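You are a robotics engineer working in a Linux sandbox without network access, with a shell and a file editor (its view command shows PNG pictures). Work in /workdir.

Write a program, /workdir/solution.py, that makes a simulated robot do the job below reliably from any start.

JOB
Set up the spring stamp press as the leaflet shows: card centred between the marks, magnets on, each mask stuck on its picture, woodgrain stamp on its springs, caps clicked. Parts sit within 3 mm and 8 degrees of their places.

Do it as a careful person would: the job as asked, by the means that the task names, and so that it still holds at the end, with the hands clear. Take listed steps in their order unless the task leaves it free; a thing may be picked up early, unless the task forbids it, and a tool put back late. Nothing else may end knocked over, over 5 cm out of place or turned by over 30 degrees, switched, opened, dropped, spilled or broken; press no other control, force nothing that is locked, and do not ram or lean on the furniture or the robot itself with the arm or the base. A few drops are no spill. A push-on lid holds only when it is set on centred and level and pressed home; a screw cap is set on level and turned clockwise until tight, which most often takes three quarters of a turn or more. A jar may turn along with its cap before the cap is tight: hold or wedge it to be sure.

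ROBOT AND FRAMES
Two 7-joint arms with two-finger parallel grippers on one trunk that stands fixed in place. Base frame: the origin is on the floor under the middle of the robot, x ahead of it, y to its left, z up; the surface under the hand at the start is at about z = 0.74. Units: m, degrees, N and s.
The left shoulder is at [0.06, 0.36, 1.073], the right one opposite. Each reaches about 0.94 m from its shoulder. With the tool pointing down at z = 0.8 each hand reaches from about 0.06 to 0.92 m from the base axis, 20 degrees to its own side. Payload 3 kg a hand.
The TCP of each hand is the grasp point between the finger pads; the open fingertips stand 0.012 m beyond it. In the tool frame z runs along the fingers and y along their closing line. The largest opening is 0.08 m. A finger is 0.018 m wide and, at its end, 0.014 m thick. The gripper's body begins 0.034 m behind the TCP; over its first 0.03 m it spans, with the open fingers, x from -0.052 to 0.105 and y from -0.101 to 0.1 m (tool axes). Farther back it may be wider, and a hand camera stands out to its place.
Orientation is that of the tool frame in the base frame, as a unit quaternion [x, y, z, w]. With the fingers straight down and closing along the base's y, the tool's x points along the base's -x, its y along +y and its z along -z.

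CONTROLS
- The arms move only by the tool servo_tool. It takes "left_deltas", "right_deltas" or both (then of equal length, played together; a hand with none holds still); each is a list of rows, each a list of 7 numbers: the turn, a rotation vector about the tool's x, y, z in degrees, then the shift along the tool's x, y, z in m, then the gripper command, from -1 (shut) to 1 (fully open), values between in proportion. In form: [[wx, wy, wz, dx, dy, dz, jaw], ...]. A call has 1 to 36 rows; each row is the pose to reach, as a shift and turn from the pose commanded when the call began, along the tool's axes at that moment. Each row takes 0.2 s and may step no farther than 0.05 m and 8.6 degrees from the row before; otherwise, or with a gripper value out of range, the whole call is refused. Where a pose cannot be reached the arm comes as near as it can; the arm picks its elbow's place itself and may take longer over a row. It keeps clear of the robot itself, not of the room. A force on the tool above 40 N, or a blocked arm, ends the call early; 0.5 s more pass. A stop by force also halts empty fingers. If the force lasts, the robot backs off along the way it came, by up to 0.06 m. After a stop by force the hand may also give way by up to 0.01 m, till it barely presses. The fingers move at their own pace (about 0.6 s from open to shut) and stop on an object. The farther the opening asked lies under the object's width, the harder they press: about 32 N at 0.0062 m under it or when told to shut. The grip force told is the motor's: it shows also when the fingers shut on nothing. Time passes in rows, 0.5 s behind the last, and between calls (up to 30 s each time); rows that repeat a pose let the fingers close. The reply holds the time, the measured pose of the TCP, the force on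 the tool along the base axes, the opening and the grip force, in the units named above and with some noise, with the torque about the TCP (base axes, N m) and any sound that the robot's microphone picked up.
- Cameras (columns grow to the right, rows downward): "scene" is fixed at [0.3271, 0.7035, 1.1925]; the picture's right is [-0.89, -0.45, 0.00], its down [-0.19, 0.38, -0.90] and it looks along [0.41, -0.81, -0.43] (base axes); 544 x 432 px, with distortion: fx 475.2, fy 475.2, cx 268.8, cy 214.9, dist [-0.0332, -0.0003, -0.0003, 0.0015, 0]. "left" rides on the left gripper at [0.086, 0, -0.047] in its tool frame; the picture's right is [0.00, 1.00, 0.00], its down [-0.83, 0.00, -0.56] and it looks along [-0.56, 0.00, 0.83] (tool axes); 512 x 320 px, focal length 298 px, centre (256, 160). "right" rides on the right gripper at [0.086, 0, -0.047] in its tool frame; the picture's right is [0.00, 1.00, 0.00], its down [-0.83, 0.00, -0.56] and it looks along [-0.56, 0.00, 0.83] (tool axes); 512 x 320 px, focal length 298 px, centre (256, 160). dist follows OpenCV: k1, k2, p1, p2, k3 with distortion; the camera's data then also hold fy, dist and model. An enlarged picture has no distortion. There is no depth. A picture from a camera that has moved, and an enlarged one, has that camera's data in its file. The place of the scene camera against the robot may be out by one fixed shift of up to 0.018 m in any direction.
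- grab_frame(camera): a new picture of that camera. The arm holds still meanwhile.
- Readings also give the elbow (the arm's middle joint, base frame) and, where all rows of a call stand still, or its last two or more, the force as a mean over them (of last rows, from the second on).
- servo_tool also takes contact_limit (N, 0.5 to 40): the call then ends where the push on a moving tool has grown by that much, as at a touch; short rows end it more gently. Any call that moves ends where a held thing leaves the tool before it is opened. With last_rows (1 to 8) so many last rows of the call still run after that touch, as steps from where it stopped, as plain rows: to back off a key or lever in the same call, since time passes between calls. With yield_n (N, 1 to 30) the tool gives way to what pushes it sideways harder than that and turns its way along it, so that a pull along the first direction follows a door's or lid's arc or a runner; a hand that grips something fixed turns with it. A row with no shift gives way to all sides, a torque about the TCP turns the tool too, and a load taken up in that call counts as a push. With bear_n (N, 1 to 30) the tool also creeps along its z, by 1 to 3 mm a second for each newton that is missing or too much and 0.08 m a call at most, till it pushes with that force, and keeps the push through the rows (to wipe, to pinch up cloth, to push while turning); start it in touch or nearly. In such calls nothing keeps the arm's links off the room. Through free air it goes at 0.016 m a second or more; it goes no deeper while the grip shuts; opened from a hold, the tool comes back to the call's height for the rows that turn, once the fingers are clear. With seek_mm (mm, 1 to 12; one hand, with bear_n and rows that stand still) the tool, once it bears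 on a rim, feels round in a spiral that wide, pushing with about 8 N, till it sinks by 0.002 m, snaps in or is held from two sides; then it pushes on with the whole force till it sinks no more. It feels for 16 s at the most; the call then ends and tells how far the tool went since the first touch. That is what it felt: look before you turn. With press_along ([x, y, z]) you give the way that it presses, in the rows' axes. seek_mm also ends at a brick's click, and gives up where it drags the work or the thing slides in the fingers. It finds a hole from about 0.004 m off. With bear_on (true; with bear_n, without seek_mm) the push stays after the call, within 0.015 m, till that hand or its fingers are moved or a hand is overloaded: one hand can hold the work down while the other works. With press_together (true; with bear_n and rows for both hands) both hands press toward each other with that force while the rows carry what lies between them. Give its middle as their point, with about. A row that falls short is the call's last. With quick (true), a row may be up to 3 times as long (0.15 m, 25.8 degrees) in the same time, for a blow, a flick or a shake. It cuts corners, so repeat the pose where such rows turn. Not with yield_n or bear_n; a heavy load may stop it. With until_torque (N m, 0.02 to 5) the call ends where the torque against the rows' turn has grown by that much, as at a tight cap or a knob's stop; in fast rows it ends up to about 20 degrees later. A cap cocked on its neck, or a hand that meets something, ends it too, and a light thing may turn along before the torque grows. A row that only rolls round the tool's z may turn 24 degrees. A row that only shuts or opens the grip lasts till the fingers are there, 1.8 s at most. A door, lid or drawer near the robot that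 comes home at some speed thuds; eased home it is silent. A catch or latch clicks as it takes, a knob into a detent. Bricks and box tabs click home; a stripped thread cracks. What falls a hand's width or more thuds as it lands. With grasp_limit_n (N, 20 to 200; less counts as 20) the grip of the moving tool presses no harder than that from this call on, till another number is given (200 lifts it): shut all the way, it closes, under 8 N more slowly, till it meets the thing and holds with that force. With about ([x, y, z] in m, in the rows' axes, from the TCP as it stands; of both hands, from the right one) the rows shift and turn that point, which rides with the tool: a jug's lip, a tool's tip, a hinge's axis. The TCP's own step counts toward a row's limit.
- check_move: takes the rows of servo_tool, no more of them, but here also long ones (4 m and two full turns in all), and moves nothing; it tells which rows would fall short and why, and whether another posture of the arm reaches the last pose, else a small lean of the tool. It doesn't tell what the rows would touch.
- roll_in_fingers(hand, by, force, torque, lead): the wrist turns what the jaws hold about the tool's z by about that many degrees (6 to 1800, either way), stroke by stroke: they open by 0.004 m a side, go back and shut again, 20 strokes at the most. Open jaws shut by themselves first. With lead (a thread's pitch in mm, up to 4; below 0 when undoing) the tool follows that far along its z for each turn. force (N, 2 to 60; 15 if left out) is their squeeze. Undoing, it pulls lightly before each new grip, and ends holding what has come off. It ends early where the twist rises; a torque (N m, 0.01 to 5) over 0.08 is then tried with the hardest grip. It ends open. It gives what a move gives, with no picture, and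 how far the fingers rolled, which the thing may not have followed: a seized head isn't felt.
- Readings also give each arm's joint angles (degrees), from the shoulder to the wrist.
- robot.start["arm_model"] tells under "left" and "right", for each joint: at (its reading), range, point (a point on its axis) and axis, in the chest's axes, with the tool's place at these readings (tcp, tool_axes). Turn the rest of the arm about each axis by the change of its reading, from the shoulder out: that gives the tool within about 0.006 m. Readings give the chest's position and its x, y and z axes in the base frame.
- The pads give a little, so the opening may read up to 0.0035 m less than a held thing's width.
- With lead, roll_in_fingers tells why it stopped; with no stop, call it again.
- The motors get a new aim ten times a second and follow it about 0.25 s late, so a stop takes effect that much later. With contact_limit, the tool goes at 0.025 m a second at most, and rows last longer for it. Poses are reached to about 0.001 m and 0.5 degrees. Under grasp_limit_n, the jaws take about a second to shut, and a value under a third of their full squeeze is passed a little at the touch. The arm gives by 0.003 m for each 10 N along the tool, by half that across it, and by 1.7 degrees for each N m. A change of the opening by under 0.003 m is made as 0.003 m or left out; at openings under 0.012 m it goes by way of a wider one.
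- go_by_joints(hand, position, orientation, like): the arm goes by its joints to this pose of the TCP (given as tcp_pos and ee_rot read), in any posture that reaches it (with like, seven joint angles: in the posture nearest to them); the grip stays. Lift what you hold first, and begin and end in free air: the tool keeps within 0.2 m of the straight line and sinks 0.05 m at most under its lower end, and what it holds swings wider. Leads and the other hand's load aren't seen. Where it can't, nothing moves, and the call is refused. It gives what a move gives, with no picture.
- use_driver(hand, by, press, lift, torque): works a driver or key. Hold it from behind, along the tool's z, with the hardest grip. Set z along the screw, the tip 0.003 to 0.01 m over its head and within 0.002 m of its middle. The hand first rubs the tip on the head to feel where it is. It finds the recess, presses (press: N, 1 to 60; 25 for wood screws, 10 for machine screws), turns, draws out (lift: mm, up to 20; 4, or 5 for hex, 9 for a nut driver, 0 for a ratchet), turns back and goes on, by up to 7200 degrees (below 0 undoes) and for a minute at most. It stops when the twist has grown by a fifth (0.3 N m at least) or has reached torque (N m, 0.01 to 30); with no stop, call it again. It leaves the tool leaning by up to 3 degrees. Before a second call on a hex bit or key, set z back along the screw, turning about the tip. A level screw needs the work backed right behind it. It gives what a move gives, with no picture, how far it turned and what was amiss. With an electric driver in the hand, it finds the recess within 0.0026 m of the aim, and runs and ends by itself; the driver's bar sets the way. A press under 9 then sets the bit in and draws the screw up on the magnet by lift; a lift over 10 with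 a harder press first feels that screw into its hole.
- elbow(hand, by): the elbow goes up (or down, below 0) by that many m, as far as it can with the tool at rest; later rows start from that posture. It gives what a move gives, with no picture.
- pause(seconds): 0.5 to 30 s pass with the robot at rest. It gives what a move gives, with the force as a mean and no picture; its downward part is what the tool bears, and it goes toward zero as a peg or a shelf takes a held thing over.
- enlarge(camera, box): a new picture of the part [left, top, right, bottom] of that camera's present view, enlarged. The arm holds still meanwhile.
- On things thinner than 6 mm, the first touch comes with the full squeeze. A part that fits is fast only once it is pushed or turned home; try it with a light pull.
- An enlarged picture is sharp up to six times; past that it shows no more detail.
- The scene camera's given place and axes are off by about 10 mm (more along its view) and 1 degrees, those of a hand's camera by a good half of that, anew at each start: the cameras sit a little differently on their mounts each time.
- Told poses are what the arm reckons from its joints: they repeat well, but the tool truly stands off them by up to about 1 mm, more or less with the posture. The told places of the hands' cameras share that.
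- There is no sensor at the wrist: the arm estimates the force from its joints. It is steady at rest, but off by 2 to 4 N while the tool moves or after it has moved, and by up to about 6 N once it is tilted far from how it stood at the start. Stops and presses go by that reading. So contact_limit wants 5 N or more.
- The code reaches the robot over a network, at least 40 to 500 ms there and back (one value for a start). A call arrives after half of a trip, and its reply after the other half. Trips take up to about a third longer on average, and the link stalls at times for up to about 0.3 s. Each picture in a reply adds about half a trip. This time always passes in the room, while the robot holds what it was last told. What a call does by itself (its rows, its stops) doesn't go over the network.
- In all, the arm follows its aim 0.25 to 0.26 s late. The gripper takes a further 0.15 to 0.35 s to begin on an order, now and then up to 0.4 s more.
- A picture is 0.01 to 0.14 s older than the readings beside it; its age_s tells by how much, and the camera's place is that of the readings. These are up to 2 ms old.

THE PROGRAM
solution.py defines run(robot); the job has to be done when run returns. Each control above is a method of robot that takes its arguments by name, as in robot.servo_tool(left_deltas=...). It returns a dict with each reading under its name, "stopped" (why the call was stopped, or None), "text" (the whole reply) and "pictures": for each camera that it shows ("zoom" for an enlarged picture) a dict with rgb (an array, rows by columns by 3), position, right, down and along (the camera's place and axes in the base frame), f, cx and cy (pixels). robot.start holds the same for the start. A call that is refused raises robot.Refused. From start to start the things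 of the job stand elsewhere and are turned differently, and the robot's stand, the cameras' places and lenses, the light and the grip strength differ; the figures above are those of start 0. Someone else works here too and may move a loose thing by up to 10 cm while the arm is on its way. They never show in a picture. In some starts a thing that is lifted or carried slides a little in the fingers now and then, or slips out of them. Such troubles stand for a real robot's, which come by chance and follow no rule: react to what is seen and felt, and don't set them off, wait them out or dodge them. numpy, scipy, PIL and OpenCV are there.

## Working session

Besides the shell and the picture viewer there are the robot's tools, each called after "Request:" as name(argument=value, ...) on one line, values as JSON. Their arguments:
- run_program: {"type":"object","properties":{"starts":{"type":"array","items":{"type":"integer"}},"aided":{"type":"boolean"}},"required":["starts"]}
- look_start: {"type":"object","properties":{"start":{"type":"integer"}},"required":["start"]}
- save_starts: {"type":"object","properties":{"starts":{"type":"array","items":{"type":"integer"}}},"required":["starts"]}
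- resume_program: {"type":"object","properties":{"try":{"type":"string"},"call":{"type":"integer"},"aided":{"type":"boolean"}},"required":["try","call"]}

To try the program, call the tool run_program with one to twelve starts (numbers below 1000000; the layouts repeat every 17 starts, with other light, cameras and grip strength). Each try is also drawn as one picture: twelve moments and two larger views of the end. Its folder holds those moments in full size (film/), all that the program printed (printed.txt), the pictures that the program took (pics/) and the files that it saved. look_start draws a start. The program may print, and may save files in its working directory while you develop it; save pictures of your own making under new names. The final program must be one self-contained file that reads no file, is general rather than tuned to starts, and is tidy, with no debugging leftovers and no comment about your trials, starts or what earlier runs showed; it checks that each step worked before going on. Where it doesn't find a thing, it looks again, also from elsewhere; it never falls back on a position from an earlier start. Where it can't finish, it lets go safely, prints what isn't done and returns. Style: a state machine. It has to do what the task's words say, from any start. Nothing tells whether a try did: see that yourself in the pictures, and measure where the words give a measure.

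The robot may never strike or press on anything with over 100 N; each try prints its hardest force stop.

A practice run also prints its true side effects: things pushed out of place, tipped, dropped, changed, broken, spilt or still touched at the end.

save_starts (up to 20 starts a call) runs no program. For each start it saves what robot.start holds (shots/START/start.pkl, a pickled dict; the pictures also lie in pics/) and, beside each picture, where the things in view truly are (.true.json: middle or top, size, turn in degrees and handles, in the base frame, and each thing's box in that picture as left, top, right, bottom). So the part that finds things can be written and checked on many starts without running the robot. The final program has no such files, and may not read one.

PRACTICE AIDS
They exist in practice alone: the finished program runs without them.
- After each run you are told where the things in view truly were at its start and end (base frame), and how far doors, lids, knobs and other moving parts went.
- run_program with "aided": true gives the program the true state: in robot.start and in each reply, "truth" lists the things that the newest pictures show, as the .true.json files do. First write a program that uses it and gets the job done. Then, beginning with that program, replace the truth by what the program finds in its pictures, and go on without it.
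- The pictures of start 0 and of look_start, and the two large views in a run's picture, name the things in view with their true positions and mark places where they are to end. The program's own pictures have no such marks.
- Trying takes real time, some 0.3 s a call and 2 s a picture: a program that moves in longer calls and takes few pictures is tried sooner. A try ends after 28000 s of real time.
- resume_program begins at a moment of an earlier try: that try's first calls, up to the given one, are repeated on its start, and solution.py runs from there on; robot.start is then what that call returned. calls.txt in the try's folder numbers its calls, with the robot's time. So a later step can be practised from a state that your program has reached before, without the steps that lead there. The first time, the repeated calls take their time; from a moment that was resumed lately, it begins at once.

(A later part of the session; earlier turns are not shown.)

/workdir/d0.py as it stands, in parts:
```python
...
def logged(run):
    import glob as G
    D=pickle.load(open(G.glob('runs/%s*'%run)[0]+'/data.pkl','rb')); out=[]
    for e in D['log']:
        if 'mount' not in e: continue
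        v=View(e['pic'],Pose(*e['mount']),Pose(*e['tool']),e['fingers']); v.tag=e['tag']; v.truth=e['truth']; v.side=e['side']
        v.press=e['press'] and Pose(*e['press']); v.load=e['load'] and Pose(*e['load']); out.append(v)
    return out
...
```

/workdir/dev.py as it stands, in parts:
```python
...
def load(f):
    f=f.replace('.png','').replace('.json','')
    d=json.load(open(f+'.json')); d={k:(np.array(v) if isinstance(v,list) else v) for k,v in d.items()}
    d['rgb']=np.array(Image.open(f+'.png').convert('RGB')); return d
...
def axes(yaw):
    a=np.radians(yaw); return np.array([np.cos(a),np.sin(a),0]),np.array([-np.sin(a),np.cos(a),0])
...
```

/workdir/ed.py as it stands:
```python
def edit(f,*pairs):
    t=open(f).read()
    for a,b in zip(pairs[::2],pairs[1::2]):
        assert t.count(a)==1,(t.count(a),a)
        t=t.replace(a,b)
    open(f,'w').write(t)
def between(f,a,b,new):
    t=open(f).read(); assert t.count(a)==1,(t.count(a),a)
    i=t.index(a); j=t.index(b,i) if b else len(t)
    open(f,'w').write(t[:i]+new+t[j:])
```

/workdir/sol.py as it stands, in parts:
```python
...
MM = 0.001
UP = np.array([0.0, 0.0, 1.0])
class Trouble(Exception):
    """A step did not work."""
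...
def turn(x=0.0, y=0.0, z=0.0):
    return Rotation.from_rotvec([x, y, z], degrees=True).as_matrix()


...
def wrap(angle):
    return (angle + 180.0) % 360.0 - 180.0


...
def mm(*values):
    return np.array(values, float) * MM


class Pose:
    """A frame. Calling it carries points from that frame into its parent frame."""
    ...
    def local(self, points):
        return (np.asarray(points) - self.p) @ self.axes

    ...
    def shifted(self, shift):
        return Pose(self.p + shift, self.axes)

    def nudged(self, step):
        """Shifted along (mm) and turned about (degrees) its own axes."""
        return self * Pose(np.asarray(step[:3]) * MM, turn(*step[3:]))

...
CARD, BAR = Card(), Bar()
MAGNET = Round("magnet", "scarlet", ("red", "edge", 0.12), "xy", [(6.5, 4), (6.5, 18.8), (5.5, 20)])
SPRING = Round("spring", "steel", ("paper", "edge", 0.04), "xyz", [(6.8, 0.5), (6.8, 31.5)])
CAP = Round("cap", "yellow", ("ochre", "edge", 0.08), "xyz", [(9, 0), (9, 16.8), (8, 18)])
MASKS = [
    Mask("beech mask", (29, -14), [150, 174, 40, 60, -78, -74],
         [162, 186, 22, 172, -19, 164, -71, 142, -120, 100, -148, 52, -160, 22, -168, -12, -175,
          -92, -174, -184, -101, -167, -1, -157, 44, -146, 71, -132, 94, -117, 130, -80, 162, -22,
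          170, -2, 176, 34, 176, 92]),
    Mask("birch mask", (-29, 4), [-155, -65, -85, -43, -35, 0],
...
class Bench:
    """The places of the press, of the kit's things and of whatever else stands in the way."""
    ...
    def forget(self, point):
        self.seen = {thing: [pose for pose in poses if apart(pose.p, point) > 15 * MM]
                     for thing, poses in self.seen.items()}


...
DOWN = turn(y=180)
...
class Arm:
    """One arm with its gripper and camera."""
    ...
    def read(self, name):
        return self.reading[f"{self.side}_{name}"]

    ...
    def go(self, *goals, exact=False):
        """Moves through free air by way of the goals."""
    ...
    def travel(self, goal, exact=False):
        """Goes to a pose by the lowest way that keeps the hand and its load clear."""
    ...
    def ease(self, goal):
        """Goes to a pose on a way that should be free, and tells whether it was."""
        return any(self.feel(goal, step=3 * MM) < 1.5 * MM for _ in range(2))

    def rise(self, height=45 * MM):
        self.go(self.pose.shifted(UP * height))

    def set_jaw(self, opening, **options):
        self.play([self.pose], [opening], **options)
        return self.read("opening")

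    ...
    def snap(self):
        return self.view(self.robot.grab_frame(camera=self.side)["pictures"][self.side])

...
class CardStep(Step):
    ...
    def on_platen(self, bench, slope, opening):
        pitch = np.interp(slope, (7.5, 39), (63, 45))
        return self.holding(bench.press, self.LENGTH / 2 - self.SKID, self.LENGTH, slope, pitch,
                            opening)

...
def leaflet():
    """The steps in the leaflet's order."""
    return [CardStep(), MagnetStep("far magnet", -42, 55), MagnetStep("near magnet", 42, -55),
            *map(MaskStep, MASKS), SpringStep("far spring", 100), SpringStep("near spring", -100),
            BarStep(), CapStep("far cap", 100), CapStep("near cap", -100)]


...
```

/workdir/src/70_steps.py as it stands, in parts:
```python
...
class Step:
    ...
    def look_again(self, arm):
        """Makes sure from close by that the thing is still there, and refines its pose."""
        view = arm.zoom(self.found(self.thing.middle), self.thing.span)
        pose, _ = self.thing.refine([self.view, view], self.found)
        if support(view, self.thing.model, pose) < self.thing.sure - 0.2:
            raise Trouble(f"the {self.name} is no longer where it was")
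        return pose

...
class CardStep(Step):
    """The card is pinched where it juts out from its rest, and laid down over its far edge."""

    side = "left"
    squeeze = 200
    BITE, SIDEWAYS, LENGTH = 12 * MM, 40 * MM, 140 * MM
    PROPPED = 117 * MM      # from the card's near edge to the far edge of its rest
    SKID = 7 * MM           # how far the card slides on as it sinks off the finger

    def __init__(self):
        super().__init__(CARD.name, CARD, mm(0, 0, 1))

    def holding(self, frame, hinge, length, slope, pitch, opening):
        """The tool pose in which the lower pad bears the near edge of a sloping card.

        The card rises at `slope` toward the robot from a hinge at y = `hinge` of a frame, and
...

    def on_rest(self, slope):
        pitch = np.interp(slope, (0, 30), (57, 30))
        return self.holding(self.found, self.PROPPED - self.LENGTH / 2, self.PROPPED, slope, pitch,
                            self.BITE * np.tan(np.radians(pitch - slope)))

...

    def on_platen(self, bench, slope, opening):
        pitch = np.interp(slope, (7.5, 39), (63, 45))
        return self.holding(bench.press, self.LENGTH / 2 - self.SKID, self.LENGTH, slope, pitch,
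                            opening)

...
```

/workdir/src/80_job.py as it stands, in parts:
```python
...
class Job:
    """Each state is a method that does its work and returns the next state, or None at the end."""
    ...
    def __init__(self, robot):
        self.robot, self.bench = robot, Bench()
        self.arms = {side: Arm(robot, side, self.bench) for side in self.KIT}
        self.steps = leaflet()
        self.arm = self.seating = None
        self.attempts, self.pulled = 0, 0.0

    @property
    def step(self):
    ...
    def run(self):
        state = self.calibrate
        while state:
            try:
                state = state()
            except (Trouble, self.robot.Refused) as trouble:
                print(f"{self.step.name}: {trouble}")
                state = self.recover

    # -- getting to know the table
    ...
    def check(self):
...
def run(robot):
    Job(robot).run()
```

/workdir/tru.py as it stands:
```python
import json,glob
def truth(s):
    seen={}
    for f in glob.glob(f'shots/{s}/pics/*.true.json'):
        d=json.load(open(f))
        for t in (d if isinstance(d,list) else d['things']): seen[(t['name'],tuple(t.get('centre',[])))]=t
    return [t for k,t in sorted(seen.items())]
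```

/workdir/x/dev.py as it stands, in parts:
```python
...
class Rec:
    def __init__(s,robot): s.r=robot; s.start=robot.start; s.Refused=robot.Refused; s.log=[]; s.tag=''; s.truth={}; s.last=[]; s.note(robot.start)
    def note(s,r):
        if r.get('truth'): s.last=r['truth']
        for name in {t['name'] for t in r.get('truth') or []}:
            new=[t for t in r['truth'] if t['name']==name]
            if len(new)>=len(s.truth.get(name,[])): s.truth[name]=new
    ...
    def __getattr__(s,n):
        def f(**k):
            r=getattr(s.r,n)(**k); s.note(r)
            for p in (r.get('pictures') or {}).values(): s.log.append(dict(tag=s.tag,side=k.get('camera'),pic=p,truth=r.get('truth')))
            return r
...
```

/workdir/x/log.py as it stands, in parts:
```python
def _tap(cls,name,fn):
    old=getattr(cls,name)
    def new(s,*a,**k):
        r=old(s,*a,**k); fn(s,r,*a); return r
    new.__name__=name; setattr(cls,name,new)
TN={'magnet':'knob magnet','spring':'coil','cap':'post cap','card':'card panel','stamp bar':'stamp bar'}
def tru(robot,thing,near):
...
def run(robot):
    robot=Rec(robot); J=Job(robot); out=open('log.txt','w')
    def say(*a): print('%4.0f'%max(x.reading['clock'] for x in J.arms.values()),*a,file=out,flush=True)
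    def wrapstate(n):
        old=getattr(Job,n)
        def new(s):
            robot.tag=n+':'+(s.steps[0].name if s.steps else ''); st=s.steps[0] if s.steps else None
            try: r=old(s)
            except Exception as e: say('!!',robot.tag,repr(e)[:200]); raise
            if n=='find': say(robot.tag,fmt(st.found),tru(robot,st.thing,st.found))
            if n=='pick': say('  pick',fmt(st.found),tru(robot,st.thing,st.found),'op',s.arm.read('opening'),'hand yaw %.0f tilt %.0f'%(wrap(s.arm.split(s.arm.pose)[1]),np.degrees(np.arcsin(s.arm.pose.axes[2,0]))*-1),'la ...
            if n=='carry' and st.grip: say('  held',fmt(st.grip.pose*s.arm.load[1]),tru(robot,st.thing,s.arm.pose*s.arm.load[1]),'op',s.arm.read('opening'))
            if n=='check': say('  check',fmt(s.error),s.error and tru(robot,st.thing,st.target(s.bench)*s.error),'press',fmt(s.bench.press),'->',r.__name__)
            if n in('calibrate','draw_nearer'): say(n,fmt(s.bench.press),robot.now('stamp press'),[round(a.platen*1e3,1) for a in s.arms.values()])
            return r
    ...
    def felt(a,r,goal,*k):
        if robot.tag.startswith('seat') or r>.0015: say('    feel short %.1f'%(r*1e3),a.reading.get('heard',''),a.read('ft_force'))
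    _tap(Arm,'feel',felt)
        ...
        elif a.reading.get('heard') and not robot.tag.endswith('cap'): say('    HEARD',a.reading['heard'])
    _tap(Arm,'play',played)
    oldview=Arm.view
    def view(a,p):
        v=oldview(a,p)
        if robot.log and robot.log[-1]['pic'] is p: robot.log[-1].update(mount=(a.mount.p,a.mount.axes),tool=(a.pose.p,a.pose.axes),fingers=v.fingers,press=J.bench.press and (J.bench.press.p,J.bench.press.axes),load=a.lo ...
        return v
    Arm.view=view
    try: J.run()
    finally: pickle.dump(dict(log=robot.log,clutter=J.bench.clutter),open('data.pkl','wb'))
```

```bash
cd /workdir && python3 - <<'E'
from ed import *
edit('x/dev.py',"s.last=[]; s.note(robot.start)","s.last=[]; s.n=0; s.note(robot.start)",
"r=getattr(s.r,n)(**k); s.note(r)","s.n+=1; r=getattr(s.r,n)(**k); s.note(r); s.reply=r")
edit('src/80_job.py',"""        state = self.calibrate
        while state:
            try:
                state = state()
""","""        while self.state:
            try:
                self.state = self.state()
""","                state = self.recover\n","                self.state = self.recover\n",
"        self.attempts, self.pulled = 0, 0.0\n","        self.attempts, self.pulled = 0, 0.0\n        self.state = self.calibrate\n")
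edit('x/log.py',"""    robot=Rec(robot); J=Job(robot); out=open('log.txt','w')
""","""    robot=Rec(robot); out=open('log.txt','w'); os.makedirs('st',exist_ok=True)
    THINGS={t.name:t for t in (CARD,BAR,MAGNET,SPRING,CAP,*MASKS)}
    class P(pickle.Pickler):
        def persistent_id(s,o):
            if o is robot: return ('robot',)
            if isinstance(o,type) and globals().get(o.__name__) is o: return ('class',o.__name__)
            if isinstance(o,(Card,Bar,Round,Mask)): return ('thing',o.name)
    class U(pickle.Unpickler):
        def persistent_load(s,i): return robot if i[0]=='robot' else globals()[i[1]] if i[0]=='class' else THINGS[i[1]]
    RES=globals().get('RESUME')
    if RES:
        import glob; d,robot.start,robot.n,name=U(open(glob.glob('/workdir/runs/%s*/st/%d_*'%RES)[0],'rb')).load()
        J=Job(robot); J.__dict__.update(d)
        fresh={s.name:s for s in leaflet()}
        for s in J.steps: s.__dict__.update({k:v for k,v in fresh[s.name].__dict__.items() if k not in s.__dict__ or k=='grips'})
        for side,a in J.arms.items(): a.__dict__.update({k:v for k,v in Arm(robot,side,J.bench).__dict__.items() if k not in a.__dict__})
        J.bench.__dict__.update({k:v for k,v in Bench().__dict__.items() if k not in J.bench.__dict__})
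    else: J=Job(robot); name='calibrate'
    def save(n):
        if n in('begin','find','centre','pick','seat','check'):
            with open('st/%d_%s'%(robot.n,n),'wb') as f: P(f).dump(({k:v for k,v in J.__dict__.items() if k!='state'},robot.start,robot.n,n))
""","print('%4.0f'%max(x.reading['clock'] for x in J.arms.values()),*a","print('%4.0f #%d'%(max(x.reading['clock'] for x in J.arms.values()),robot.n),*a",
"            try: r=old(s)\n","            if SAVE: save(n)\n            try: r=old(s)\n",
"    try: J.run()\n","    J.state=getattr(J,name)\n    try: globals().get('experiment',lambda J,r,s:J.run())(J,robot,say)\n",
"def _tap(","import os\nSAVE=True\ndef _tap(")
E
cat > x/e6.py <<'E'
def experiment(J,robot,say):
    while J.state.__name__!='seat': J.state=J.state()
    st,arm=J.step,J.arm
    def tr(t):
        v=arm.snap(); c=[x for x in robot.last if 'card panel' in x['name']]
        if c: p=J.bench.press.local(np.array(c[0]['centre'])); say(t,p*1e3,wrap(c[0]['yaw']-J.bench.press.yaw),c[0]['tilt'],c[0].get('foot_top_z'),arm.read('ft_force'))
    import pickle
    tool=J.seating
    tr('hover'); arm.go(tool.shifted(UP*10*MM),tool,exact=True); tr('down')
    arm.load=None; arm.set_jaw(30*MM); tr('open')
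    way=[st.on_platen(arm.bench,slope,30*MM) for slope in np.linspace(39,7.5,17)]
    back=arm.bench.press.axes@mm(0,-2,0.3)
    arm.go(way[0]); tr('w0')
    for k in range(4): arm.go(*way[1+4*k:5+4*k]); tr('w%d'%(k+1))
    for k in range(3): arm.go(*[way[-1].shifted(back*(2*k+j)) for j in (1,2)]); tr('b%d'%k)
    arm.rise(90*MM); tr('up')
    J.state=J.check(); J.centre=lambda:0
    J.state.__self__ and None
    with open('st/dummy','w') as f: pass
    try: J.state()
    except Exception as e: say(repr(e))
E
./build x/dev.py x/log.py x/e6.py
```

```text
(no output)
```

Request:
run_program(starts=[1], aided=true)

```text
start 1: the program ran to its end; ended at 139 s after 91 calls; force stops 0; side effects: none; picture: runs/014_start1/film.png
truly, at the start (base frame, m): spring stamp press middle [0.607, -0.008, 0.773], turned -89.0 degrees; stamped card panel middle [0.517, 0.159, 0.764], turned -88.0 degrees; blue maple mask middle [0.722, 0.152, 0.756], turned -111.0 degrees; blue birch mask middle [0.727, 0.248, 0.756], turned -66.0 degrees; blue beech mask middle [0.72, 0.2, 0.756], turned -81.0 degrees; blue large acorn mask middle [0.668, 0.229, 0.756], turned -106.0 degrees; blue small acorn mask middle [0.666, 0.169, 0.756], turned -81.0 degrees; woodgrain stamp bar middle [0.669, -0.18, 0.776], turned -101.0 degrees; coil spring middle [0.702, -0.333, 0.764], turned -101.0 degrees; red knob magnet middle [0.6, -0.295, 0.758], turned 72.0 degrees; coil spring middle [0.692, -0.386, 0.764], turned -101.0 degrees; red knob magnet middle [0.584, -0.365, 0.758], turned -101.0 degrees; yellow post cap middle [0.648, -0.322, 0.757], turned -101.0 degrees; yellow post cap middle [0.638, -0.375, 0.757], turned -101.0 degrees; card rest middle [0.527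, 0.159, 0.752], turned -88.0 degrees; stamp rest middle [0.669, -0.18, 0.75], turned -101.0 degrees
truly, at the end (base frame, m): spring stamp press middle [0.659, -0.023, 0.773], turned -88.0 degrees; stamped card panel middle [0.537, 0.171, 0.764], turned -77.0 degrees; blue maple mask middle [0.722, 0.152, 0.756], turned -111.0 degrees; blue birch mask middle [0.727, 0.248, 0.756], turned -66.0 degrees; blue beech mask middle [0.72, 0.2, 0.756], turned -81.0 degrees; blue large acorn mask middle [0.668, 0.229, 0.756], turned -106.0 degrees; blue small acorn mask middle [0.666, 0.169, 0.756], turned -81.0 degrees; woodgrain stamp bar middle [0.669, -0.18, 0.776], turned -101.0 degrees; coil spring middle [0.702, -0.333, 0.764], turned -101.0 degrees; red knob magnet middle [0.6, -0.295, 0.758], turned 72.0 degrees; coil spring middle [0.692, -0.386, 0.764], turned -101.0 degrees; red knob magnet middle [0.584, -0.365, 0.758], turned -101.0 degrees; yellow post cap middle [0.648, -0.322, 0.757], turned -101.0 degrees; yellow post cap middle [0.638, -0.375, 0.757], turned -101.0 degrees; stamp rest middle [0.669, -0.18, 0.75], turned -101.0 degrees; leaflet middle [0.911, -0.024, 0.873], turned -90.0 degrees
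```

```bash
cd /workdir && cat runs/014_start1/log.txt runs/014_start1/printed.txt; ls runs/014_start1/st
```

```text
  47 #25     feel short 4.1  [0.7, 1.7, 0.8]
  94 #50     feel short 7.6  [1.0, 1.5, 0.6]
  95 #51 calibrate (658.3 -22.1 755.9 | -87.6 t0.0) (659.0 -23.0 773.0 y-88.0 t0) [np.float64(755.9), np.float64(755.7)]
  95 #51 draw_nearer (658.3 -22.1 755.9 | -87.6 t0.0) (659.0 -23.0 773.0 y-88.0 t0) [np.float64(755.9), np.float64(755.7)]
 100 #56 find:card (516.3 159.6 765.9 | -88.2 t0.0) err(-0.7 0.6 1.4 y-0.2 t0/0)
 116 #64   pick (516.4 159.5 765.2 | -88.3 t0.0) err(-20.6 -11.5 0.7 y-11.3 t0/0) op 0.0 hand yaw -88 tilt 0 
 120 #66 hover [-197.911  -113.2032    8.0536] 10.626689771486696 0 [0.764, 0.765] [0.2, 0.4, 0.8]
 121 #68 down [-197.911  -113.2032    8.0536] 10.626689771486696 0 [0.764, 0.765] [1.9, 0.2, 1.6]
 123 #70 open [-197.911  -113.2032    8.0536] 10.626689771486696 0 [0.764, 0.765] [1.8, 0.3, 1.6]
 124 #72 w0 [-197.911  -113.2032    8.0536] 10.626689771486696 0 [0.764, 0.765] [0.7, 0.2, 1.0]
 125 #74 w1 [-197.911  -113.2032    8.0536] 10.626689771486696 0 [0.764, 0.765] [1.8, 1.1, 0.6]
 127 #76 w2 [-197.911  -113.2032    8.0536] 10.626689771486696 0 [0.764, 0.765] [2.4, 1.4, 1.8]
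 129 #78 w3 [-197.911  -113.2032    8.0536] 10.626689771486696 0 [0.764, 0.765] [2.3, 1.2, 1.8]
 130 #80 w4 [-197.911  -113.2032    8.0536] 10.626689771486696 0 [0.764, 0.765] [1.8, 1.3, 0.9]
 132 #82 b0 [-197.911  -113.2032    8.0536] 10.626689771486696 0 [0.764, 0.765] [2.6, 1.2, -0.1]
 133 #84 b1 [-197.911  -113.2032    8.0536] 10.626689771486696 0 [0.764, 0.765] [3.1, 1.3, -0.1]
 134 #86 b2 [-197.911  -113.2032    8.0536] 10.626689771486696 0 [0.764, 0.765] [3.1, 0.8, -0.3]
 136 #88 up [-197.911  -113.2032    8.0536] 10.626689771486696 0 [0.764, 0.765] [0.5, 1.2, -0.5]
 139 #91   check None None press (658.2 -21.7 755.9 | -87.7 t0.0) -> find
 139 #91 AttributeError("Can't get local object 'experiment.<locals>.<lambda>'")
51_find
56_pick
88_check
91_find
dummy
```

View /workdir/runs/014_start1/film.png

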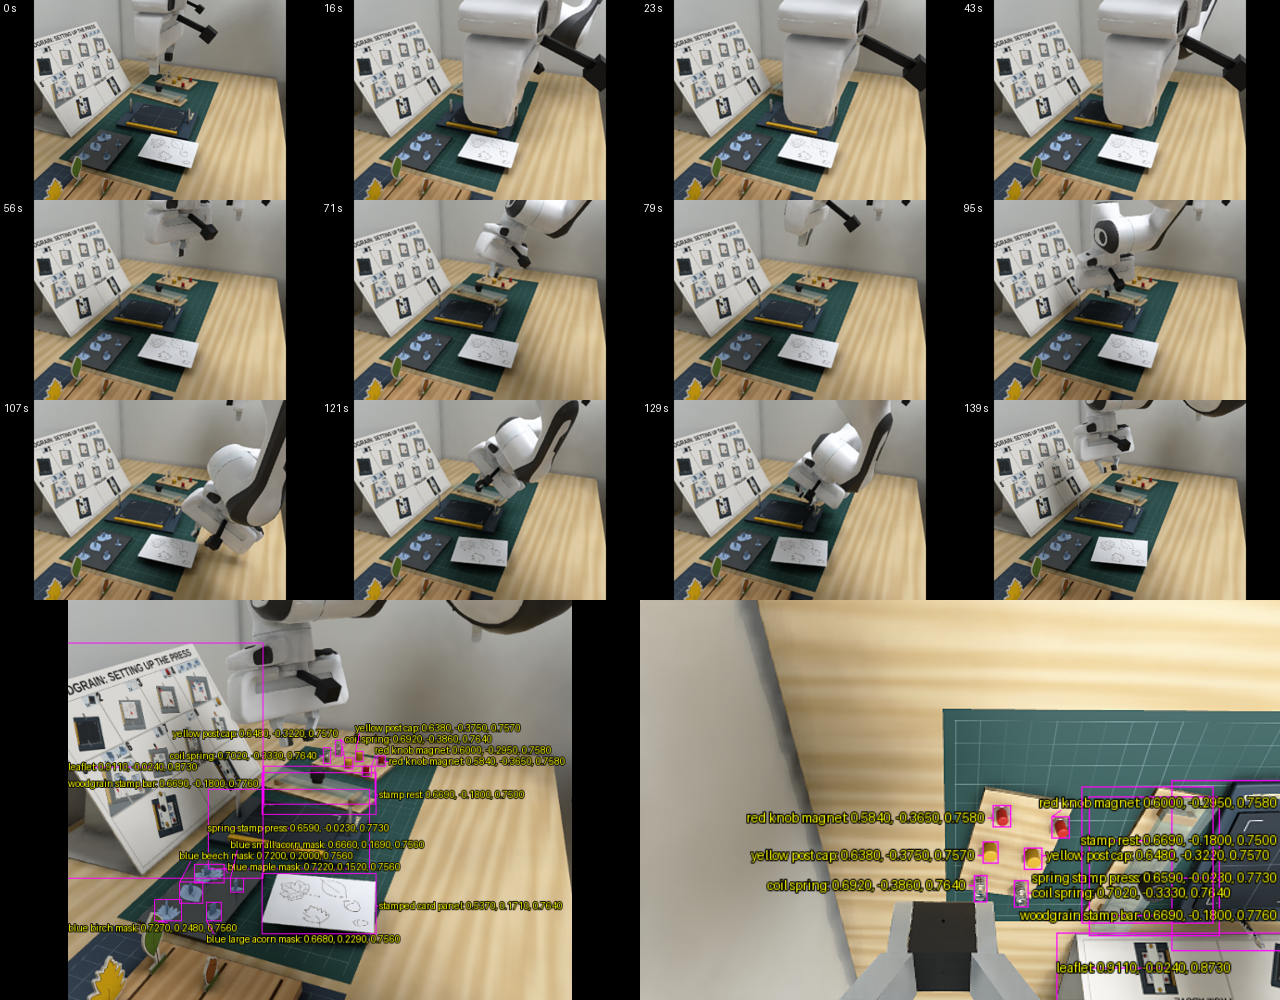

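```bash
cd /workdir && python3 - <<'E'
from d0 import *
V=logged('014')
for i,v in enumerate(V[:27]):
    T={t['name']:t for t in v.truth or []}
    f=lambda n: (T[n]['centre'],T[n]['yaw']) if n in T else None
    print(i,v.tag,v.side,np.round(v.tool.p*1e3),f('spring stamp press'),f('stamped card panel'))
E
cat e3.py | head -60
```

```text
0 calibrate:card right [ 532.  -67. 1007.] ([0.607, -0.008, 0.773], -89.0) ([0.517, 0.159, 0.764], -88.0)
1 calibrate:card right [568.  18. 904.] ([0.607, -0.008, 0.773], -89.0) ([0.517, 0.159, 0.764], -88.0)
2 calibrate:card right [528.  14. 890.] ([0.607, -0.008, 0.773], -89.0) ([0.517, 0.159, 0.764], -88.0)
3 calibrate:card right [614. -13. 912.] ([0.607, -0.008, 0.773], -89.0) ([0.517, 0.159, 0.764], -88.0)
4 calibrate:card right [531. -65. 885.] ([0.607, -0.008, 0.773], -89.0) ([0.517, 0.159, 0.764], -88.0)
5 calibrate:card right [ 602. -100.  888.] ([0.607, -0.008, 0.773], -89.0) ([0.517, 0.159, 0.764], -88.0)
6 calibrate:card right [632. -64. 904.] ([0.607, -0.008, 0.773], -89.0) ([0.517, 0.159, 0.764], -88.0)
7 calibrate:card right [ 505. -182. 1038.] ([0.607, -0.008, 0.773], -89.0) ([0.517, 0.159, 0.764], -88.0)
8 calibrate:card right [ 506. -243. 1039.] ([0.607, -0.008, 0.773], -89.0) ([0.517, 0.159, 0.764], -88.0)
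9 calibrate:card right [ 461. -182. 1038.] ([0.607, -0.008, 0.773], -89.0) ([0.517, 0.159, 0.764], -88.0)
10 calibrate:card left [ 530.   66. 1006.] ([0.659, -0.023, 0.773], -88.0) ([0.517, 0.159, 0.764], -88.0)
11 calibrate:card left [608. -51. 917.] ([0.659, -0.023, 0.773], -88.0) ([0.517, 0.159, 0.764], -88.0)
12 calibrate:card left [641.  69. 902.] ([0.659, -0.023, 0.773], -88.0) ([0.517, 0.159, 0.764], -88.0)
13 calibrate:card left [654. -18. 927.] ([0.659, -0.023, 0.773], -88.0) ([0.517, 0.159, 0.764], -88.0)
14 calibrate:card left [572.  34. 897.] ([0.659, -0.023, 0.773], -88.0) ([0.517, 0.159, 0.764], -88.0)
15 calibrate:card left [569. -44. 901.] ([0.659, -0.023, 0.773], -88.0) ([0.517, 0.159, 0.764], -88.0)
16 calibrate:card left [673.  35. 917.] ([0.659, -0.023, 0.773], -88.0) ([0.517, 0.159, 0.764], -88.0)
17 calibrate:card left [ 545.  146. 1051.] ([0.659, -0.023, 0.773], -88.0) ([0.517, 0.159, 0.764], -88.0)
18 calibrate:card left [ 546.  206. 1051.] ([0.659, -0.023, 0.773], -88.0) ([0.517, 0.159, 0.764], -88.0)
19 calibrate:card left [ 500.  147. 1051.] ([0.659, -0.023, 0.773], -88.0) ([0.517, 0.159, 0.764], -88.0)
20 find:card left [606. 257. 961.] ([0.659, -0.023, 0.773], -88.0) ([0.517, 0.159, 0.764], -88.0)
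21 find:card left [495. 173. 986.] ([0.659, -0.023, 0.773], -88.0) ([0.517, 0.159, 0.764], -88.0)
22 find:card left [495. 173. 986.] ([0.659, -0.023, 0.773], -88.0) ([0.517, 0.159, 0.764], -88.0)
23 pick:card left [417. 117. 830.] ([0.659, -0.023, 0.773], -88.0) ([0.517, 0.159, 0.764], -88.0)
24 carry:card left [624. -64. 917.] ([0.659, -0.023, 0.773], -88.0) ([0.537, 0.171, 0.764], -77.0)
25 carry:card left [624. -64. 856.] ([0.659, -0.023, 0.773], -88.0) ([0.537, 0.171, 0.764], -77.0)
26 carry:card left [623. -64. 856.] ([0.659, -0.023, 0.773], -88.0) ([0.537, 0.171, 0.764], -77.0)
Z=np.array([0,0,1.])
def axes(yaw):
    a=np.radians(yaw); return np.array([np.cos(a),np.sin(a),0]),np.array([-np.sin(a),np.cos(a),0])
def pitch(X,Y,th):
    t=np.radians(th); z=Y*np.cos(t)-Z*np.sin(t); x=-X
    return Ro.from_matrix(np.c_[x,np.cross(z,x),z])
def run(robot):
    b=Bot(robot); h='left'
    def rep(t,r=None):
        r=r or b.r
        print(t,r['clock'],r[h+'_tcp_pos'],'F',r[h+'_ft_force'],'op',r[h+'_opening'],r[h+'_grip_force'],r['stopped'] or '',r[h+'_joint angles'],[(k,r[k]) for k in r if k not in robot.start and 'mean' not in k and 'allow' not in k])
    def film(pt,k=2):
        b.zoom('right',pt,k); print('   ',[(t['name'],t['centre'],t['yaw'],t['tilt']) for t in b.truth if 'card' in t['name']])
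    C=np.array([.5221,.1684,.7643]); X,Y=axes(-94.4)
    b.look_from('right',[0.5,0.13,0.79],.36,ori(90,35)); b.shot('right')
    E=C+X*.04-Y*.07; th=57; d=.012
    def tcp(edge,R,w): return edge-R.apply([0,-w/2,.0125-d])
    R=pitch(X,Y,th); print(R.apply([0,1,0]))
    P=tcp(E,R,d*np.tan(np.radians(th)))
    b.go(h,P+[0,0,.15],R); b.grip(h,.03); b.go(h,P-R.apply([0,0,.035]),R); rep('pre')
    b.go(h,P,R,step=.008); rep('at'); film(E,4)
    b.grip(h,0); rep('shut'); film(E,4)
    piv=E+Y*.117
    for be0,be1 in ((0,10),(10,20),(20,30)):
        w=[]
        for be in np.linspace(be0,be1,6)[1:]:
            t=57-27*be/30; R=pitch(X,Y,t); e=piv+.117*(-Y*np.cos(np.radians(be))+Z*np.sin(np.radians(be)))
            w.append((tcp(e,R,d*np.tan(np.radians(t-be))),R))
        b.path(h,w); rep('arc'); film(E+Y*.05+Z*.02,2)
    p,R=w[-1]; b.go(h,p+Z*.06,R,step=.015); rep('up'); film(E+Y*.05+Z*.06,2)
    C=np.array([.5653,-.0642,.756]); X,Y=axes(-84.5); foot=C+X*.04+Y*.07
    R=pitch(X,Y,45); P=foot-R.apply([0,0,.14+.0125-d])
    b.look_from('right',[0.55,-0.08,0.79],.36,ori(90,35)); b.shot('right')
    b.go(h,P+Z*.08,R,step=.02); b.go(h,P-Z*.001,R,step=.01); rep('foot'); film(C+Z*.04,1.5)
    b.grip(h,.03); rep('open'); film(C+Z*.04,1.5)
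    b0=45-np.degrees(.015/.14)
    for be0,be1 in ((b0,20),(20,6.5)):
        w=[]
        for be in np.linspace(be0,be1,9)[1:]:
            t=np.interp(be,[6.5,b0],[63,45]); R=pitch(X,Y,t); e=foot+.14*(-Y*np.cos(np.radians(be))+Z*np.sin(np.radians(be)))
            w.append((tcp(e,R,.03),R))
        b.path(h,w); rep('down'); film(C+Z*.02-Y*.03,2)
    p,R=w[-1]; b.path(h,[(p-Y*.012+Z*.002,R)],step=.002); rep('back'); film(C+Z*.02-Y*.03,2)
    b.go(h,p-Y*.012+Z*.1,R); film(C,2)
```

```bash
cd /workdir
python3 - <<'E'
from ed import *
between('src/70_steps.py','    def on_rest(self, slope):','    def on_platen(','''    def on_rest(self, slope, opening):
        return self.holding(self.found, self.PROPPED - self.LENGTH / 2, self.PROPPED, slope,
                            np.interp(slope, (0, 30), (57, 30)), opening)

    def pick(self, arm):
        """The lower pad raises the edge until the card lies nearly along it; then the jaws shut."""
        arm.jaw = 26 * MM
        arm.travel(self.on_rest(0, 16 * MM).nudged((0, 0, -70, 0, 0, 0)))
        self.found = self.look_again(arm)
        tool = self.on_rest(0, 16 * MM)
        arm.go(tool.nudged((0, 0, -30, 0, 0, 0)), exact=True)
        if not arm.ease(tool):
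            raise Trouble("the fingers met something on their way to the card")
        slopes = range(19)
        jaws = [(26 - 4 * (slope // 5)) * MM for slope in slopes]
        arm.play([self.on_rest(0, 21 * MM), *map(self.on_rest, slopes, jaws)], [arm.jaw, *jaws])
        arm.play([self.on_rest(18, 5 * MM)] * 2, [0, 0], grasp_limit_n=self.squeeze)
        arm.load = CARD, Pose(mm(0, 0, 70 + 12.5) + (self.SIDEWAYS, 0, -self.BITE),
                              (turn(x=90) @ DOWN).T)
        arm.go(*[self.on_rest(slope, (30 - slope) / 3 * MM) for slope in range(20, 31, 2)])
        arm.rise(40 * MM)
        arm.bench.forget(self.found.p)

''')
edit('src/70_steps.py',"BITE, SIDEWAYS, LENGTH = 12 * MM, 40 * MM, 140 * MM","BITE, SIDEWAYS, LENGTH = 10 * MM, 34 * MM, 140 * MM","SKID = 7 * MM ","SKID = 0 * MM ")
E
cat > x/e6.py <<'E'
RESUME=('014',56)
def experiment(J,robot,say):
    st,arm=J.step,J.arm
    def tr(t,frame=None):
        robot.grab_frame(camera='scene'); c=[x for x in robot.last if 'card panel' in x['name']]
        frame=frame or J.bench.press
        if c: p=frame.local(np.array(c[0]['centre'])); say(t,np.round(p*1e3,1),'%.1f'%wrap(c[0]['yaw']-frame.yaw),c[0]['tilt'],c[0].get('foot_top_z'),arm.read('ft_force'),arm.read('opening'))
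    old=Arm.play
    def play(a,poses,*k,**kw):
        r=old(a,poses,*k,**kw); tr(' play%d'%len(poses),st.found if J.state.__name__=='pick' else None); return r
    Arm.play=play
    J.state=J.state(); Arm.play=old; J.state=J.state()
    tool=J.seating
    arm.go(tool.shifted(UP*10*MM),tool,exact=True); tr('down')
    arm.load=None; arm.set_jaw(30*MM); tr('open')
    way=[st.on_platen(arm.bench,slope,30*MM) for slope in np.linspace(39,7.5,17)]
    back=arm.bench.press.axes@mm(0,-2,0.3)
    arm.go(way[0]); tr('w0')
    for k in range(4): arm.go(*way[1+4*k:5+4*k]); tr('w%d'%(k+1))
    for k in range(3): arm.go(*[way[-1].shifted(back*(2*k+j)) for j in (1,2)]); tr('b%d'%k)
    arm.rise(90*MM); tr('up')
    J.check()
E
./build x/dev.py x/log.py x/e6.py
```

```text
(no output)
```

Request:
resume_program(try="014_start1", call=56, aided=true)

```text
start 1: the program ran to its end; ended at 144 s after 44 calls; force stops 0; side effects: none; picture: runs/015_start1/film.png
truly, at the start (base frame, m): spring stamp press middle [0.607, -0.008, 0.773], turned -89.0 degrees; stamped card panel middle [0.517, 0.159, 0.764], turned -88.0 degrees; blue maple mask middle [0.722, 0.152, 0.756], turned -111.0 degrees; blue birch mask middle [0.727, 0.248, 0.756], turned -66.0 degrees; blue beech mask middle [0.72, 0.2, 0.756], turned -81.0 degrees; blue large acorn mask middle [0.668, 0.229, 0.756], turned -106.0 degrees; blue small acorn mask middle [0.666, 0.169, 0.756], turned -81.0 degrees; woodgrain stamp bar middle [0.669, -0.18, 0.776], turned -101.0 degrees; coil spring middle [0.702, -0.333, 0.764], turned -101.0 degrees; red knob magnet middle [0.6, -0.295, 0.758], turned 72.0 degrees; coil spring middle [0.692, -0.386, 0.764], turned -101.0 degrees; red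 knob magnet middle [0.584, -0.365, 0.758], turned -101.0 degrees; yellow post cap middle [0.648, -0.322, 0.757], turned -101.0 degrees; yellow post cap middle [0.638, -0.375, 0.757], turned -101.0 degrees; card rest middle [0.527, 0.159, 0.752], turned -88.0 degrees; stamp rest middle [0.669, -0.18, 0.75], turned -101.0 degrees
truly, at the end (base frame, m): spring stamp press middle [0.659, -0.023, 0.773], turned -88.0 degrees; stamped card panel middle [0.522, 0.158, 0.764], turned -86.0 degrees; blue maple mask middle [0.722, 0.152, 0.756], turned -111.0 degrees; blue birch mask middle [0.727, 0.248, 0.756], turned -66.0 degrees; blue beech mask middle [0.72, 0.2, 0.756], turned -81.0 degrees; blue large acorn mask middle [0.668, 0.229, 0.756], turned -106.0 degrees; blue small acorn mask middle [0.666, 0.169, 0.756], turned -81.0 degrees; woodgrain stamp bar middle [0.669, -0.18, 0.776], turned -101.0 degrees; coil spring middle [0.702, -0.333, 0.764], turned -101.0 degrees; red knob magnet middle [0.6, -0.295, 0.758], turned 72.0 degrees; coil spring middle [0.692, -0.386, 0.764], turned -101.0 degrees; red knob magnet middle [0.584, -0.365, 0.758], turned -101.0 degrees; yellow post cap middle [0.648, -0.322, 0.757], turned -101.0 degrees; yellow post cap middle [0.638, -0.375, 0.757], turned -101.0 degrees; stamp rest middle [0.669, -0.18, 0.75], turned -101.0 degrees; card rest middle [0.527, 0.159, 0.752], turned -88.0 degrees
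```

```bash
cd /workdir && d=$(ls -d runs/* | tail -1); echo $d; cat $d/log.txt $d/printed.txt
```

```text
runs/015_start1
 105 #58  play18 [ 0.6  0.7 -1.9] 0.2 0 [0.764, 0.765] [0.6, 0.9, 1.1] 0.0259
 107 #61  play3 [ 0.5  0.7 -1.4] 0.3 0 [0.764, 0.765] [0.9, 0.6, 1.2] 0.0259
 108 #63  play1 [ 0.5  0.7 -1.4] 0.3 0 [0.764, 0.765] [0.9, 0.6, 0.8] 0.0259
 110 #65  play11 [ 0.5  0.7 -1.4] 0.3 0 [0.764, 0.765] [0.6, 1.0, 0.8] 0.0259
 115 #67  play20 [ 1.6  5.7 -1.4] 2.3 0 [0.764, 0.765] [0.3, 0.9, -0.1] 0.0141
 116 #69  play2 [ 1.6  5.7 -1.4] 2.3 0 [0.764, 0.765] [1.4, 0.1, 1.1] 0.0
 118 #71  play7 [ 1.6  5.7 -1.4] 2.3 0 [0.764, 0.765] [1.4, 1.8, 2.1] 0.0
 120 #73  play3 [ 1.6  5.7 -1.4] 2.3 0 [0.764, 0.765] [0.6, 0.0, 0.6] 0.0
 120 #73   pick (516.3 159.5 765.4 | -88.3 t0.0) err(-5.7 1.5 0.9 y-2.3 t0/0) op 0.0 hand yaw -88 tilt -0 
 125 #77 down [-185.5 -128.7    8.1] 1.6 0 [0.764, 0.765] [1.4, 0.6, -0.5] 0.0
 126 #79 open [-185.5 -128.7    8.1] 1.6 0 [0.764, 0.765] [2.0, 0.9, -0.2] 0.0301
 128 #81 w0 [-185.5 -128.7    8.1] 1.6 0 [0.764, 0.765] [0.9, 0.8, 0.4] 0.0301
 129 #83 w1 [-185.5 -128.7    8.1] 1.6 0 [0.764, 0.765] [1.6, 1.9, 2.4] 0.0301
 131 #85 w2 [-185.5 -128.7    8.1] 1.6 0 [0.764, 0.765] [1.3, 0.7, 0.6] 0.0301
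 133 #87 w3 [-185.5 -128.7    8.1] 1.6 0 [0.764, 0.765] [1.2, 0.9, 1.0] 0.0301
 134 #89 w4 [-185.5 -128.7    8.1] 1.6 0 [0.764, 0.765] [0.7, 0.6, 1.9] 0.0301
 136 #91 b0 [-185.5 -128.7    8.1] 1.6 0 [0.764, 0.765] [1.0, 1.1, 1.0] 0.0301
 137 #93 b1 [-185.5 -128.7    8.1] 1.6 0 [0.764, 0.765] [1.6, 0.6, 0.9] 0.0301
 138 #95 b2 [-185.5 -128.7    8.1] 1.6 0 [0.764, 0.765] [0.5, 1.4, 0.4] 0.0301
 140 #97 up [-185.5 -128.7    8.1] 1.6 0 [0.764, 0.765] [2.6, 0.7, 0.2] 0.0301
 143 #100   check None None press (658.4 -21.6 755.9 | -87.7 t0.0) -> find
```

```bash
cd /workdir
cat > x/e6.py <<'E'
RESUME=('014',56)
def experiment(J,robot,say):
    st,arm=J.step,J.arm
    def tr(t):
        robot.grab_frame(camera='scene'); c=[x for x in robot.last if 'card panel' in x['name']]
        frame=st.found
        if c: p=frame.local(np.array(c[0]['centre'])); say(t,np.round(p*1e3,1),'%.1f'%wrap(c[0]['yaw']-frame.yaw),c[0]['tilt'],c[0].get('foot_top_z'),arm.read('ft_force'),arm.read('opening'))
    st.BITE=12*MM
    def at(s,p,w): return st.holding(st.found,st.PROPPED-.07,st.PROPPED,s,p,w*MM)
    arm.jaw=.08
    arm.travel(at(0,46,74).nudged((0,0,-70,0,0,0))); st.found=st.look_again(arm)
    arm.go(at(0,46,74).nudged((0,0,-30,0,0,0)),exact=True); say(arm.ease(at(0,46,74))); tr('in')
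    arm.go(at(0,46,80)); tr('touch')
    P=lambda s:np.interp(s,(0,12,30),(46,25,22))
    for s in range(3,31,3):
        arm.go(*[at(q,P(q),80) for q in (s-2,s-1,s)]); tr('s%d p%.0f expect y%.1f z%.1f'%(s,P(s),47-47*np.cos(np.radians(s)),47*np.sin(np.radians(s))-1.4))
E
./build x/dev.py x/log.py x/e6.py
```

```text
(no output)
```

Request:
resume_program(try="014_start1", call=56, aided=true)

```text
start 1: the program ran to its end; ended at 127 s after 28 calls; force stops 0; side effects: none; picture: runs/016_start1/film.png
truly, at the start (base frame, m): spring stamp press middle [0.607, -0.008, 0.773], turned -89.0 degrees; stamped card panel middle [0.517, 0.159, 0.764], turned -88.0 degrees; blue maple mask middle [0.722, 0.152, 0.756], turned -111.0 degrees; blue birch mask middle [0.727, 0.248, 0.756], turned -66.0 degrees; blue beech mask middle [0.72, 0.2, 0.756], turned -81.0 degrees; blue large acorn mask middle [0.668, 0.229, 0.756], turned -106.0 degrees; blue small acorn mask middle [0.666, 0.169, 0.756], turned -81.0 degrees; woodgrain stamp bar middle [0.669, -0.18, 0.776], turned -101.0 degrees; coil spring middle [0.702, -0.333, 0.764], turned -101.0 degrees; red knob magnet middle [0.6, -0.295, 0.758], turned 72.0 degrees; coil spring middle [0.692, -0.386, 0.764], turned -101.0 degrees; red knob magnet middle [0.584, -0.365, 0.758], turned -101.0 degrees; yellow post cap middle [0.648, -0.322, 0.757], turned -101.0 degrees; yellow post cap middle [0.638, -0.375, 0.757], turned -101.0 degrees; card rest middle [0.527, 0.159, 0.752], turned -88.0 degrees; stamp rest middle [0.669, -0.18, 0.75], turned -101.0 degrees
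truly, at the end (base frame, m): spring stamp press middle [0.659, -0.023, 0.773], turned -88.0 degrees; stamped card panel middle [0.527, 0.159, 0.764], turned -84.0 degrees; blue maple mask middle [0.722, 0.152, 0.756], turned -111.0 degrees; blue birch mask middle [0.727, 0.248, 0.756], turned -66.0 degrees; blue beech mask middle [0.72, 0.2, 0.756], turned -81.0 degrees; blue large acorn mask middle [0.668, 0.229, 0.756], turned -106.0 degrees; blue small acorn mask middle [0.666, 0.169, 0.756], turned -81.0 degrees; woodgrain stamp bar middle [0.669, -0.18, 0.776], turned -101.0 degrees; coil spring middle [0.702, -0.333, 0.764], turned -101.0 degrees; red knob magnet middle [0.6, -0.295, 0.758], turned 72.0 degrees; coil spring middle [0.692, -0.386, 0.764], turned -101.0 degrees; red knob magnet middle [0.584, -0.365, 0.758], turned -101.0 degrees; yellow post cap middle [0.648, -0.322, 0.757], turned -101.0 degrees; yellow post cap middle [0.638, -0.375, 0.757], turned -101.0 degrees; card rest middle [0.527, 0.159, 0.752], turned -88.0 degrees; black mask tile middle [0.7, 0.197, 0.743], turned -91.0 degrees
```

```bash
cd /workdir && d=$(ls -d runs/* | tail -1); echo $d; cat $d/log.txt $d/printed.txt
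```

```text
runs/016_start1
 111 #61 True
 111 #62 in [ 0.5  0.7 -1.2] 0.3 0 [0.764, 0.765] [0.3, 1.4, 1.2] 0.08
 112 #64 touch [ 0.5  0.7 -1.2] 0.3 0 [0.764, 0.765] [0.4, 0.4, 0.6] 0.08
 113 #66 s3 p41 expect y0.1 z1.1 [0.6 3.7 0.8] 1.3 2 [0.763, 0.769] [1.9, 0.3, -0.2] 0.08
 115 #68 s6 p36 expect y0.3 z3.5 [0.7 6.7 2.8] 1.3 5 [0.762, 0.773] [0.4, 0.9, -0.2] 0.08
 116 #70 s9 p30 expect y0.6 z6.0 [ 0.8 10.7 -1.2] 4.3 0 [0.764, 0.765] [0.6, 0.5, -0.3] 0.08
 118 #72 s12 p25 expect y1.0 z8.4 [ 0.8 10.7 -1.2] 4.3 0 [0.764, 0.765] [1.7, 0.8, 1.2] 0.08
 119 #74 s15 p24 expect y1.6 z10.8 [ 0.8 10.7 -1.2] 4.3 0 [0.764, 0.765] [1.7, 0.9, 1.3] 0.08
 120 #76 s18 p24 expect y2.3 z13.1 [ 0.8 10.7 -1.2] 4.3 0 [0.764, 0.765] [1.9, 1.5, 1.4] 0.08
 122 #78 s21 p24 expect y3.1 z15.4 [ 0.8 10.7 -1.2] 4.3 0 [0.764, 0.765] [2.1, 2.4, 1.1] 0.08
 124 #80 s24 p23 expect y4.1 z17.7 [ 0.8 10.7 -1.2] 4.3 0 [0.764, 0.765] [2.3, 1.5, 1.6] 0.08
 125 #82 s27 p22 expect y5.1 z19.9 [ 0.8 10.7 -1.2] 4.3 0 [0.764, 0.765] [1.8, 0.3, 0.5] 0.08
 126 #84 s30 p22 expect y6.3 z22.1 [ 0.8 10.7 -1.2] 4.3 0 [0.764, 0.765] [2.7, 0.6, 0.4] 0.08
```

```bash
cd /workdir && cat > x/e6.py <<'E'
RESUME=('014',56)
def experiment(J,robot,say):
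    st,arm=J.step,J.arm
    def tr(t):
        robot.grab_frame(camera='scene'); c=[x for x in robot.last if 'card panel' in x['name']]
        frame=st.found
        if c: p=frame.local(np.array(c[0]['centre'])); say(t,np.round(p*1e3,1),'%.1f'%wrap(c[0]['yaw']-frame.yaw),c[0]['tilt'],c[0].get('foot_top_z'),arm.read('ft_force'),arm.read('opening')); return c[0]
    st.BITE=12*MM; st.SIDEWAYS=0
    def at(s,p,w): return st.holding(st.found,st.PROPPED-.07,st.PROPPED,s,p,w*MM)
    arm.jaw=.08
    arm.travel(at(0,46,74).nudged((0,0,-70,0,0,0))); st.found=st.look_again(arm)
    arm.go(at(0,46,74).nudged((0,0,-30,0,0,0)),exact=True); say(arm.ease(at(0,46,74))); tr('in')
    arm.snap()
    arm.go(at(0,46,80)); tr('touch')
    arm.go(*[at(q,46,80) for q in (.5,1,1.5,2)]); tr('s2'); robot.pause(seconds=4); tr('wait')
    arm.go(*[at(q,46,80) for q in (3,4)]); tr('s4'); robot.pause(seconds=4); tr('wait')
    arm.go(*[at(4,p,80) for p in (44,42,40,38,36)]); tr('p36'); robot.pause(seconds=4); tr('wait')
    arm.go(*[at(q,36,80) for q in (5,6,7,8)]); tr('s8'); robot.pause(seconds=4); tr('wait')
E
./build x/dev.py x/log.py x/e6.py
```

```text
(no output)
```

Request:
resume_program(try="014_start1", call=56, aided=true)

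```text
start 1: the program ran to its end; ended at 137 s after 25 calls; force stops 0; side effects: none; picture: runs/017_start1/film.png
truly, at the start (base frame, m): spring stamp press middle [0.607, -0.008, 0.773], turned -89.0 degrees; stamped card panel middle [0.517, 0.159, 0.764], turned -88.0 degrees; blue maple mask middle [0.722, 0.152, 0.756], turned -111.0 degrees; blue birch mask middle [0.727, 0.248, 0.756], turned -66.0 degrees; blue beech mask middle [0.72, 0.2, 0.756], turned -81.0 degrees; blue large acorn mask middle [0.668, 0.229, 0.756], turned -106.0 degrees; blue small acorn mask middle [0.666, 0.169, 0.756], turned -81.0 degrees; woodgrain stamp bar middle [0.669, -0.18, 0.776], turned -101.0 degrees; coil spring middle [0.702, -0.333, 0.764], turned -101.0 degrees; red knob magnet middle [0.6, -0.295, 0.758], turned 72.0 degrees; coil spring middle [0.692, -0.386, 0.764], turned -101.0 degrees; red knob magnet middle [0.584, -0.365, 0.758], turned -101.0 degrees; yellow post cap middle [0.648, -0.322, 0.757], turned -101.0 degrees; yellow post cap middle [0.638, -0.375, 0.757], turned -101.0 degrees; card rest middle [0.527, 0.159, 0.752], turned -88.0 degrees; stamp rest middle [0.669, -0.18, 0.75], turned -101.0 degrees
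truly, at the end (base frame, m): spring stamp press middle [0.659, -0.023, 0.773], turned -88.0 degrees; stamped card panel middle [0.526, 0.159, 0.764], turned -88.0 degrees; blue maple mask middle [0.722, 0.152, 0.756], turned -111.0 degrees; blue birch mask middle [0.727, 0.248, 0.756], turned -66.0 degrees; blue beech mask middle [0.72, 0.2, 0.756], turned -81.0 degrees; blue large acorn mask middle [0.668, 0.229, 0.756], turned -106.0 degrees; blue small acorn mask middle [0.666, 0.169, 0.756], turned -81.0 degrees; woodgrain stamp bar middle [0.669, -0.18, 0.776], turned -101.0 degrees; coil spring middle [0.702, -0.333, 0.764], turned -101.0 degrees; red knob magnet middle [0.6, -0.295, 0.758], turned 72.0 degrees; coil spring middle [0.692, -0.386, 0.764], turned -101.0 degrees; red knob magnet middle [0.584, -0.365, 0.758], turned -101.0 degrees; yellow post cap middle [0.648, -0.322, 0.757], turned -101.0 degrees; yellow post cap middle [0.638, -0.375, 0.757], turned -101.0 degrees; card rest middle [0.527, 0.159, 0.752], turned -88.0 degrees; acorn cut-out middle [0.605, 0.342, 0.769], turned -90.0 degrees
```

```bash
cd /workdir && d=$(ls -d runs/* | tail -1); echo $d; cat $d/log.txt $d/printed.txt
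```

```text
runs/017_start1
 111 #61 True
 111 #62 in [ 0.4  0.7 -1.5] 0.2 0 [0.764, 0.765] [0.2, 1.4, 0.8] 0.08
 112 #65 touch [ 0.4  1.7 -0.5] 0.2 0 [0.764, 0.765] [0.1, 2.1, -0.3] 0.08
 114 #67 s2 [ 0.4  2.7 -0.5] 0.2 1 [0.763, 0.767] [0.7, 1.1, -0.8] 0.08
 114 #69 wait [ 0.4  2.7 -0.5] 0.2 1 [0.764, 0.767] [0.7, 1.1, -0.8] 0.08
 120 #71 s4 [0.5 5.7 0.5] 0.2 3 [0.763, 0.77] [0.4, 0.8, 0.1] 0.08
 120 #73 wait [0.5 5.7 0.5] 0.2 3 [0.763, 0.77] [0.4, 0.8, 0.1] 0.08
 126 #75 p36 [ 0.6  8.7 -0.5] 0.2 2 [0.763, 0.768] [2.5, 1.4, 0.2] 0.08
 126 #77 wait [ 0.6  9.7 -1.5] 0.2 0 [0.764, 0.765] [2.5, 1.4, 0.2] 0.08
 132 #79 s8 [ 0.6  9.7 -1.5] 0.2 0 [0.764, 0.765] [1.7, 1.1, -0.5] 0.08
 132 #81 wait [ 0.6  9.7 -1.5] 0.2 0 [0.764, 0.765] [1.7, 1.1, -0.5] 0.08
```

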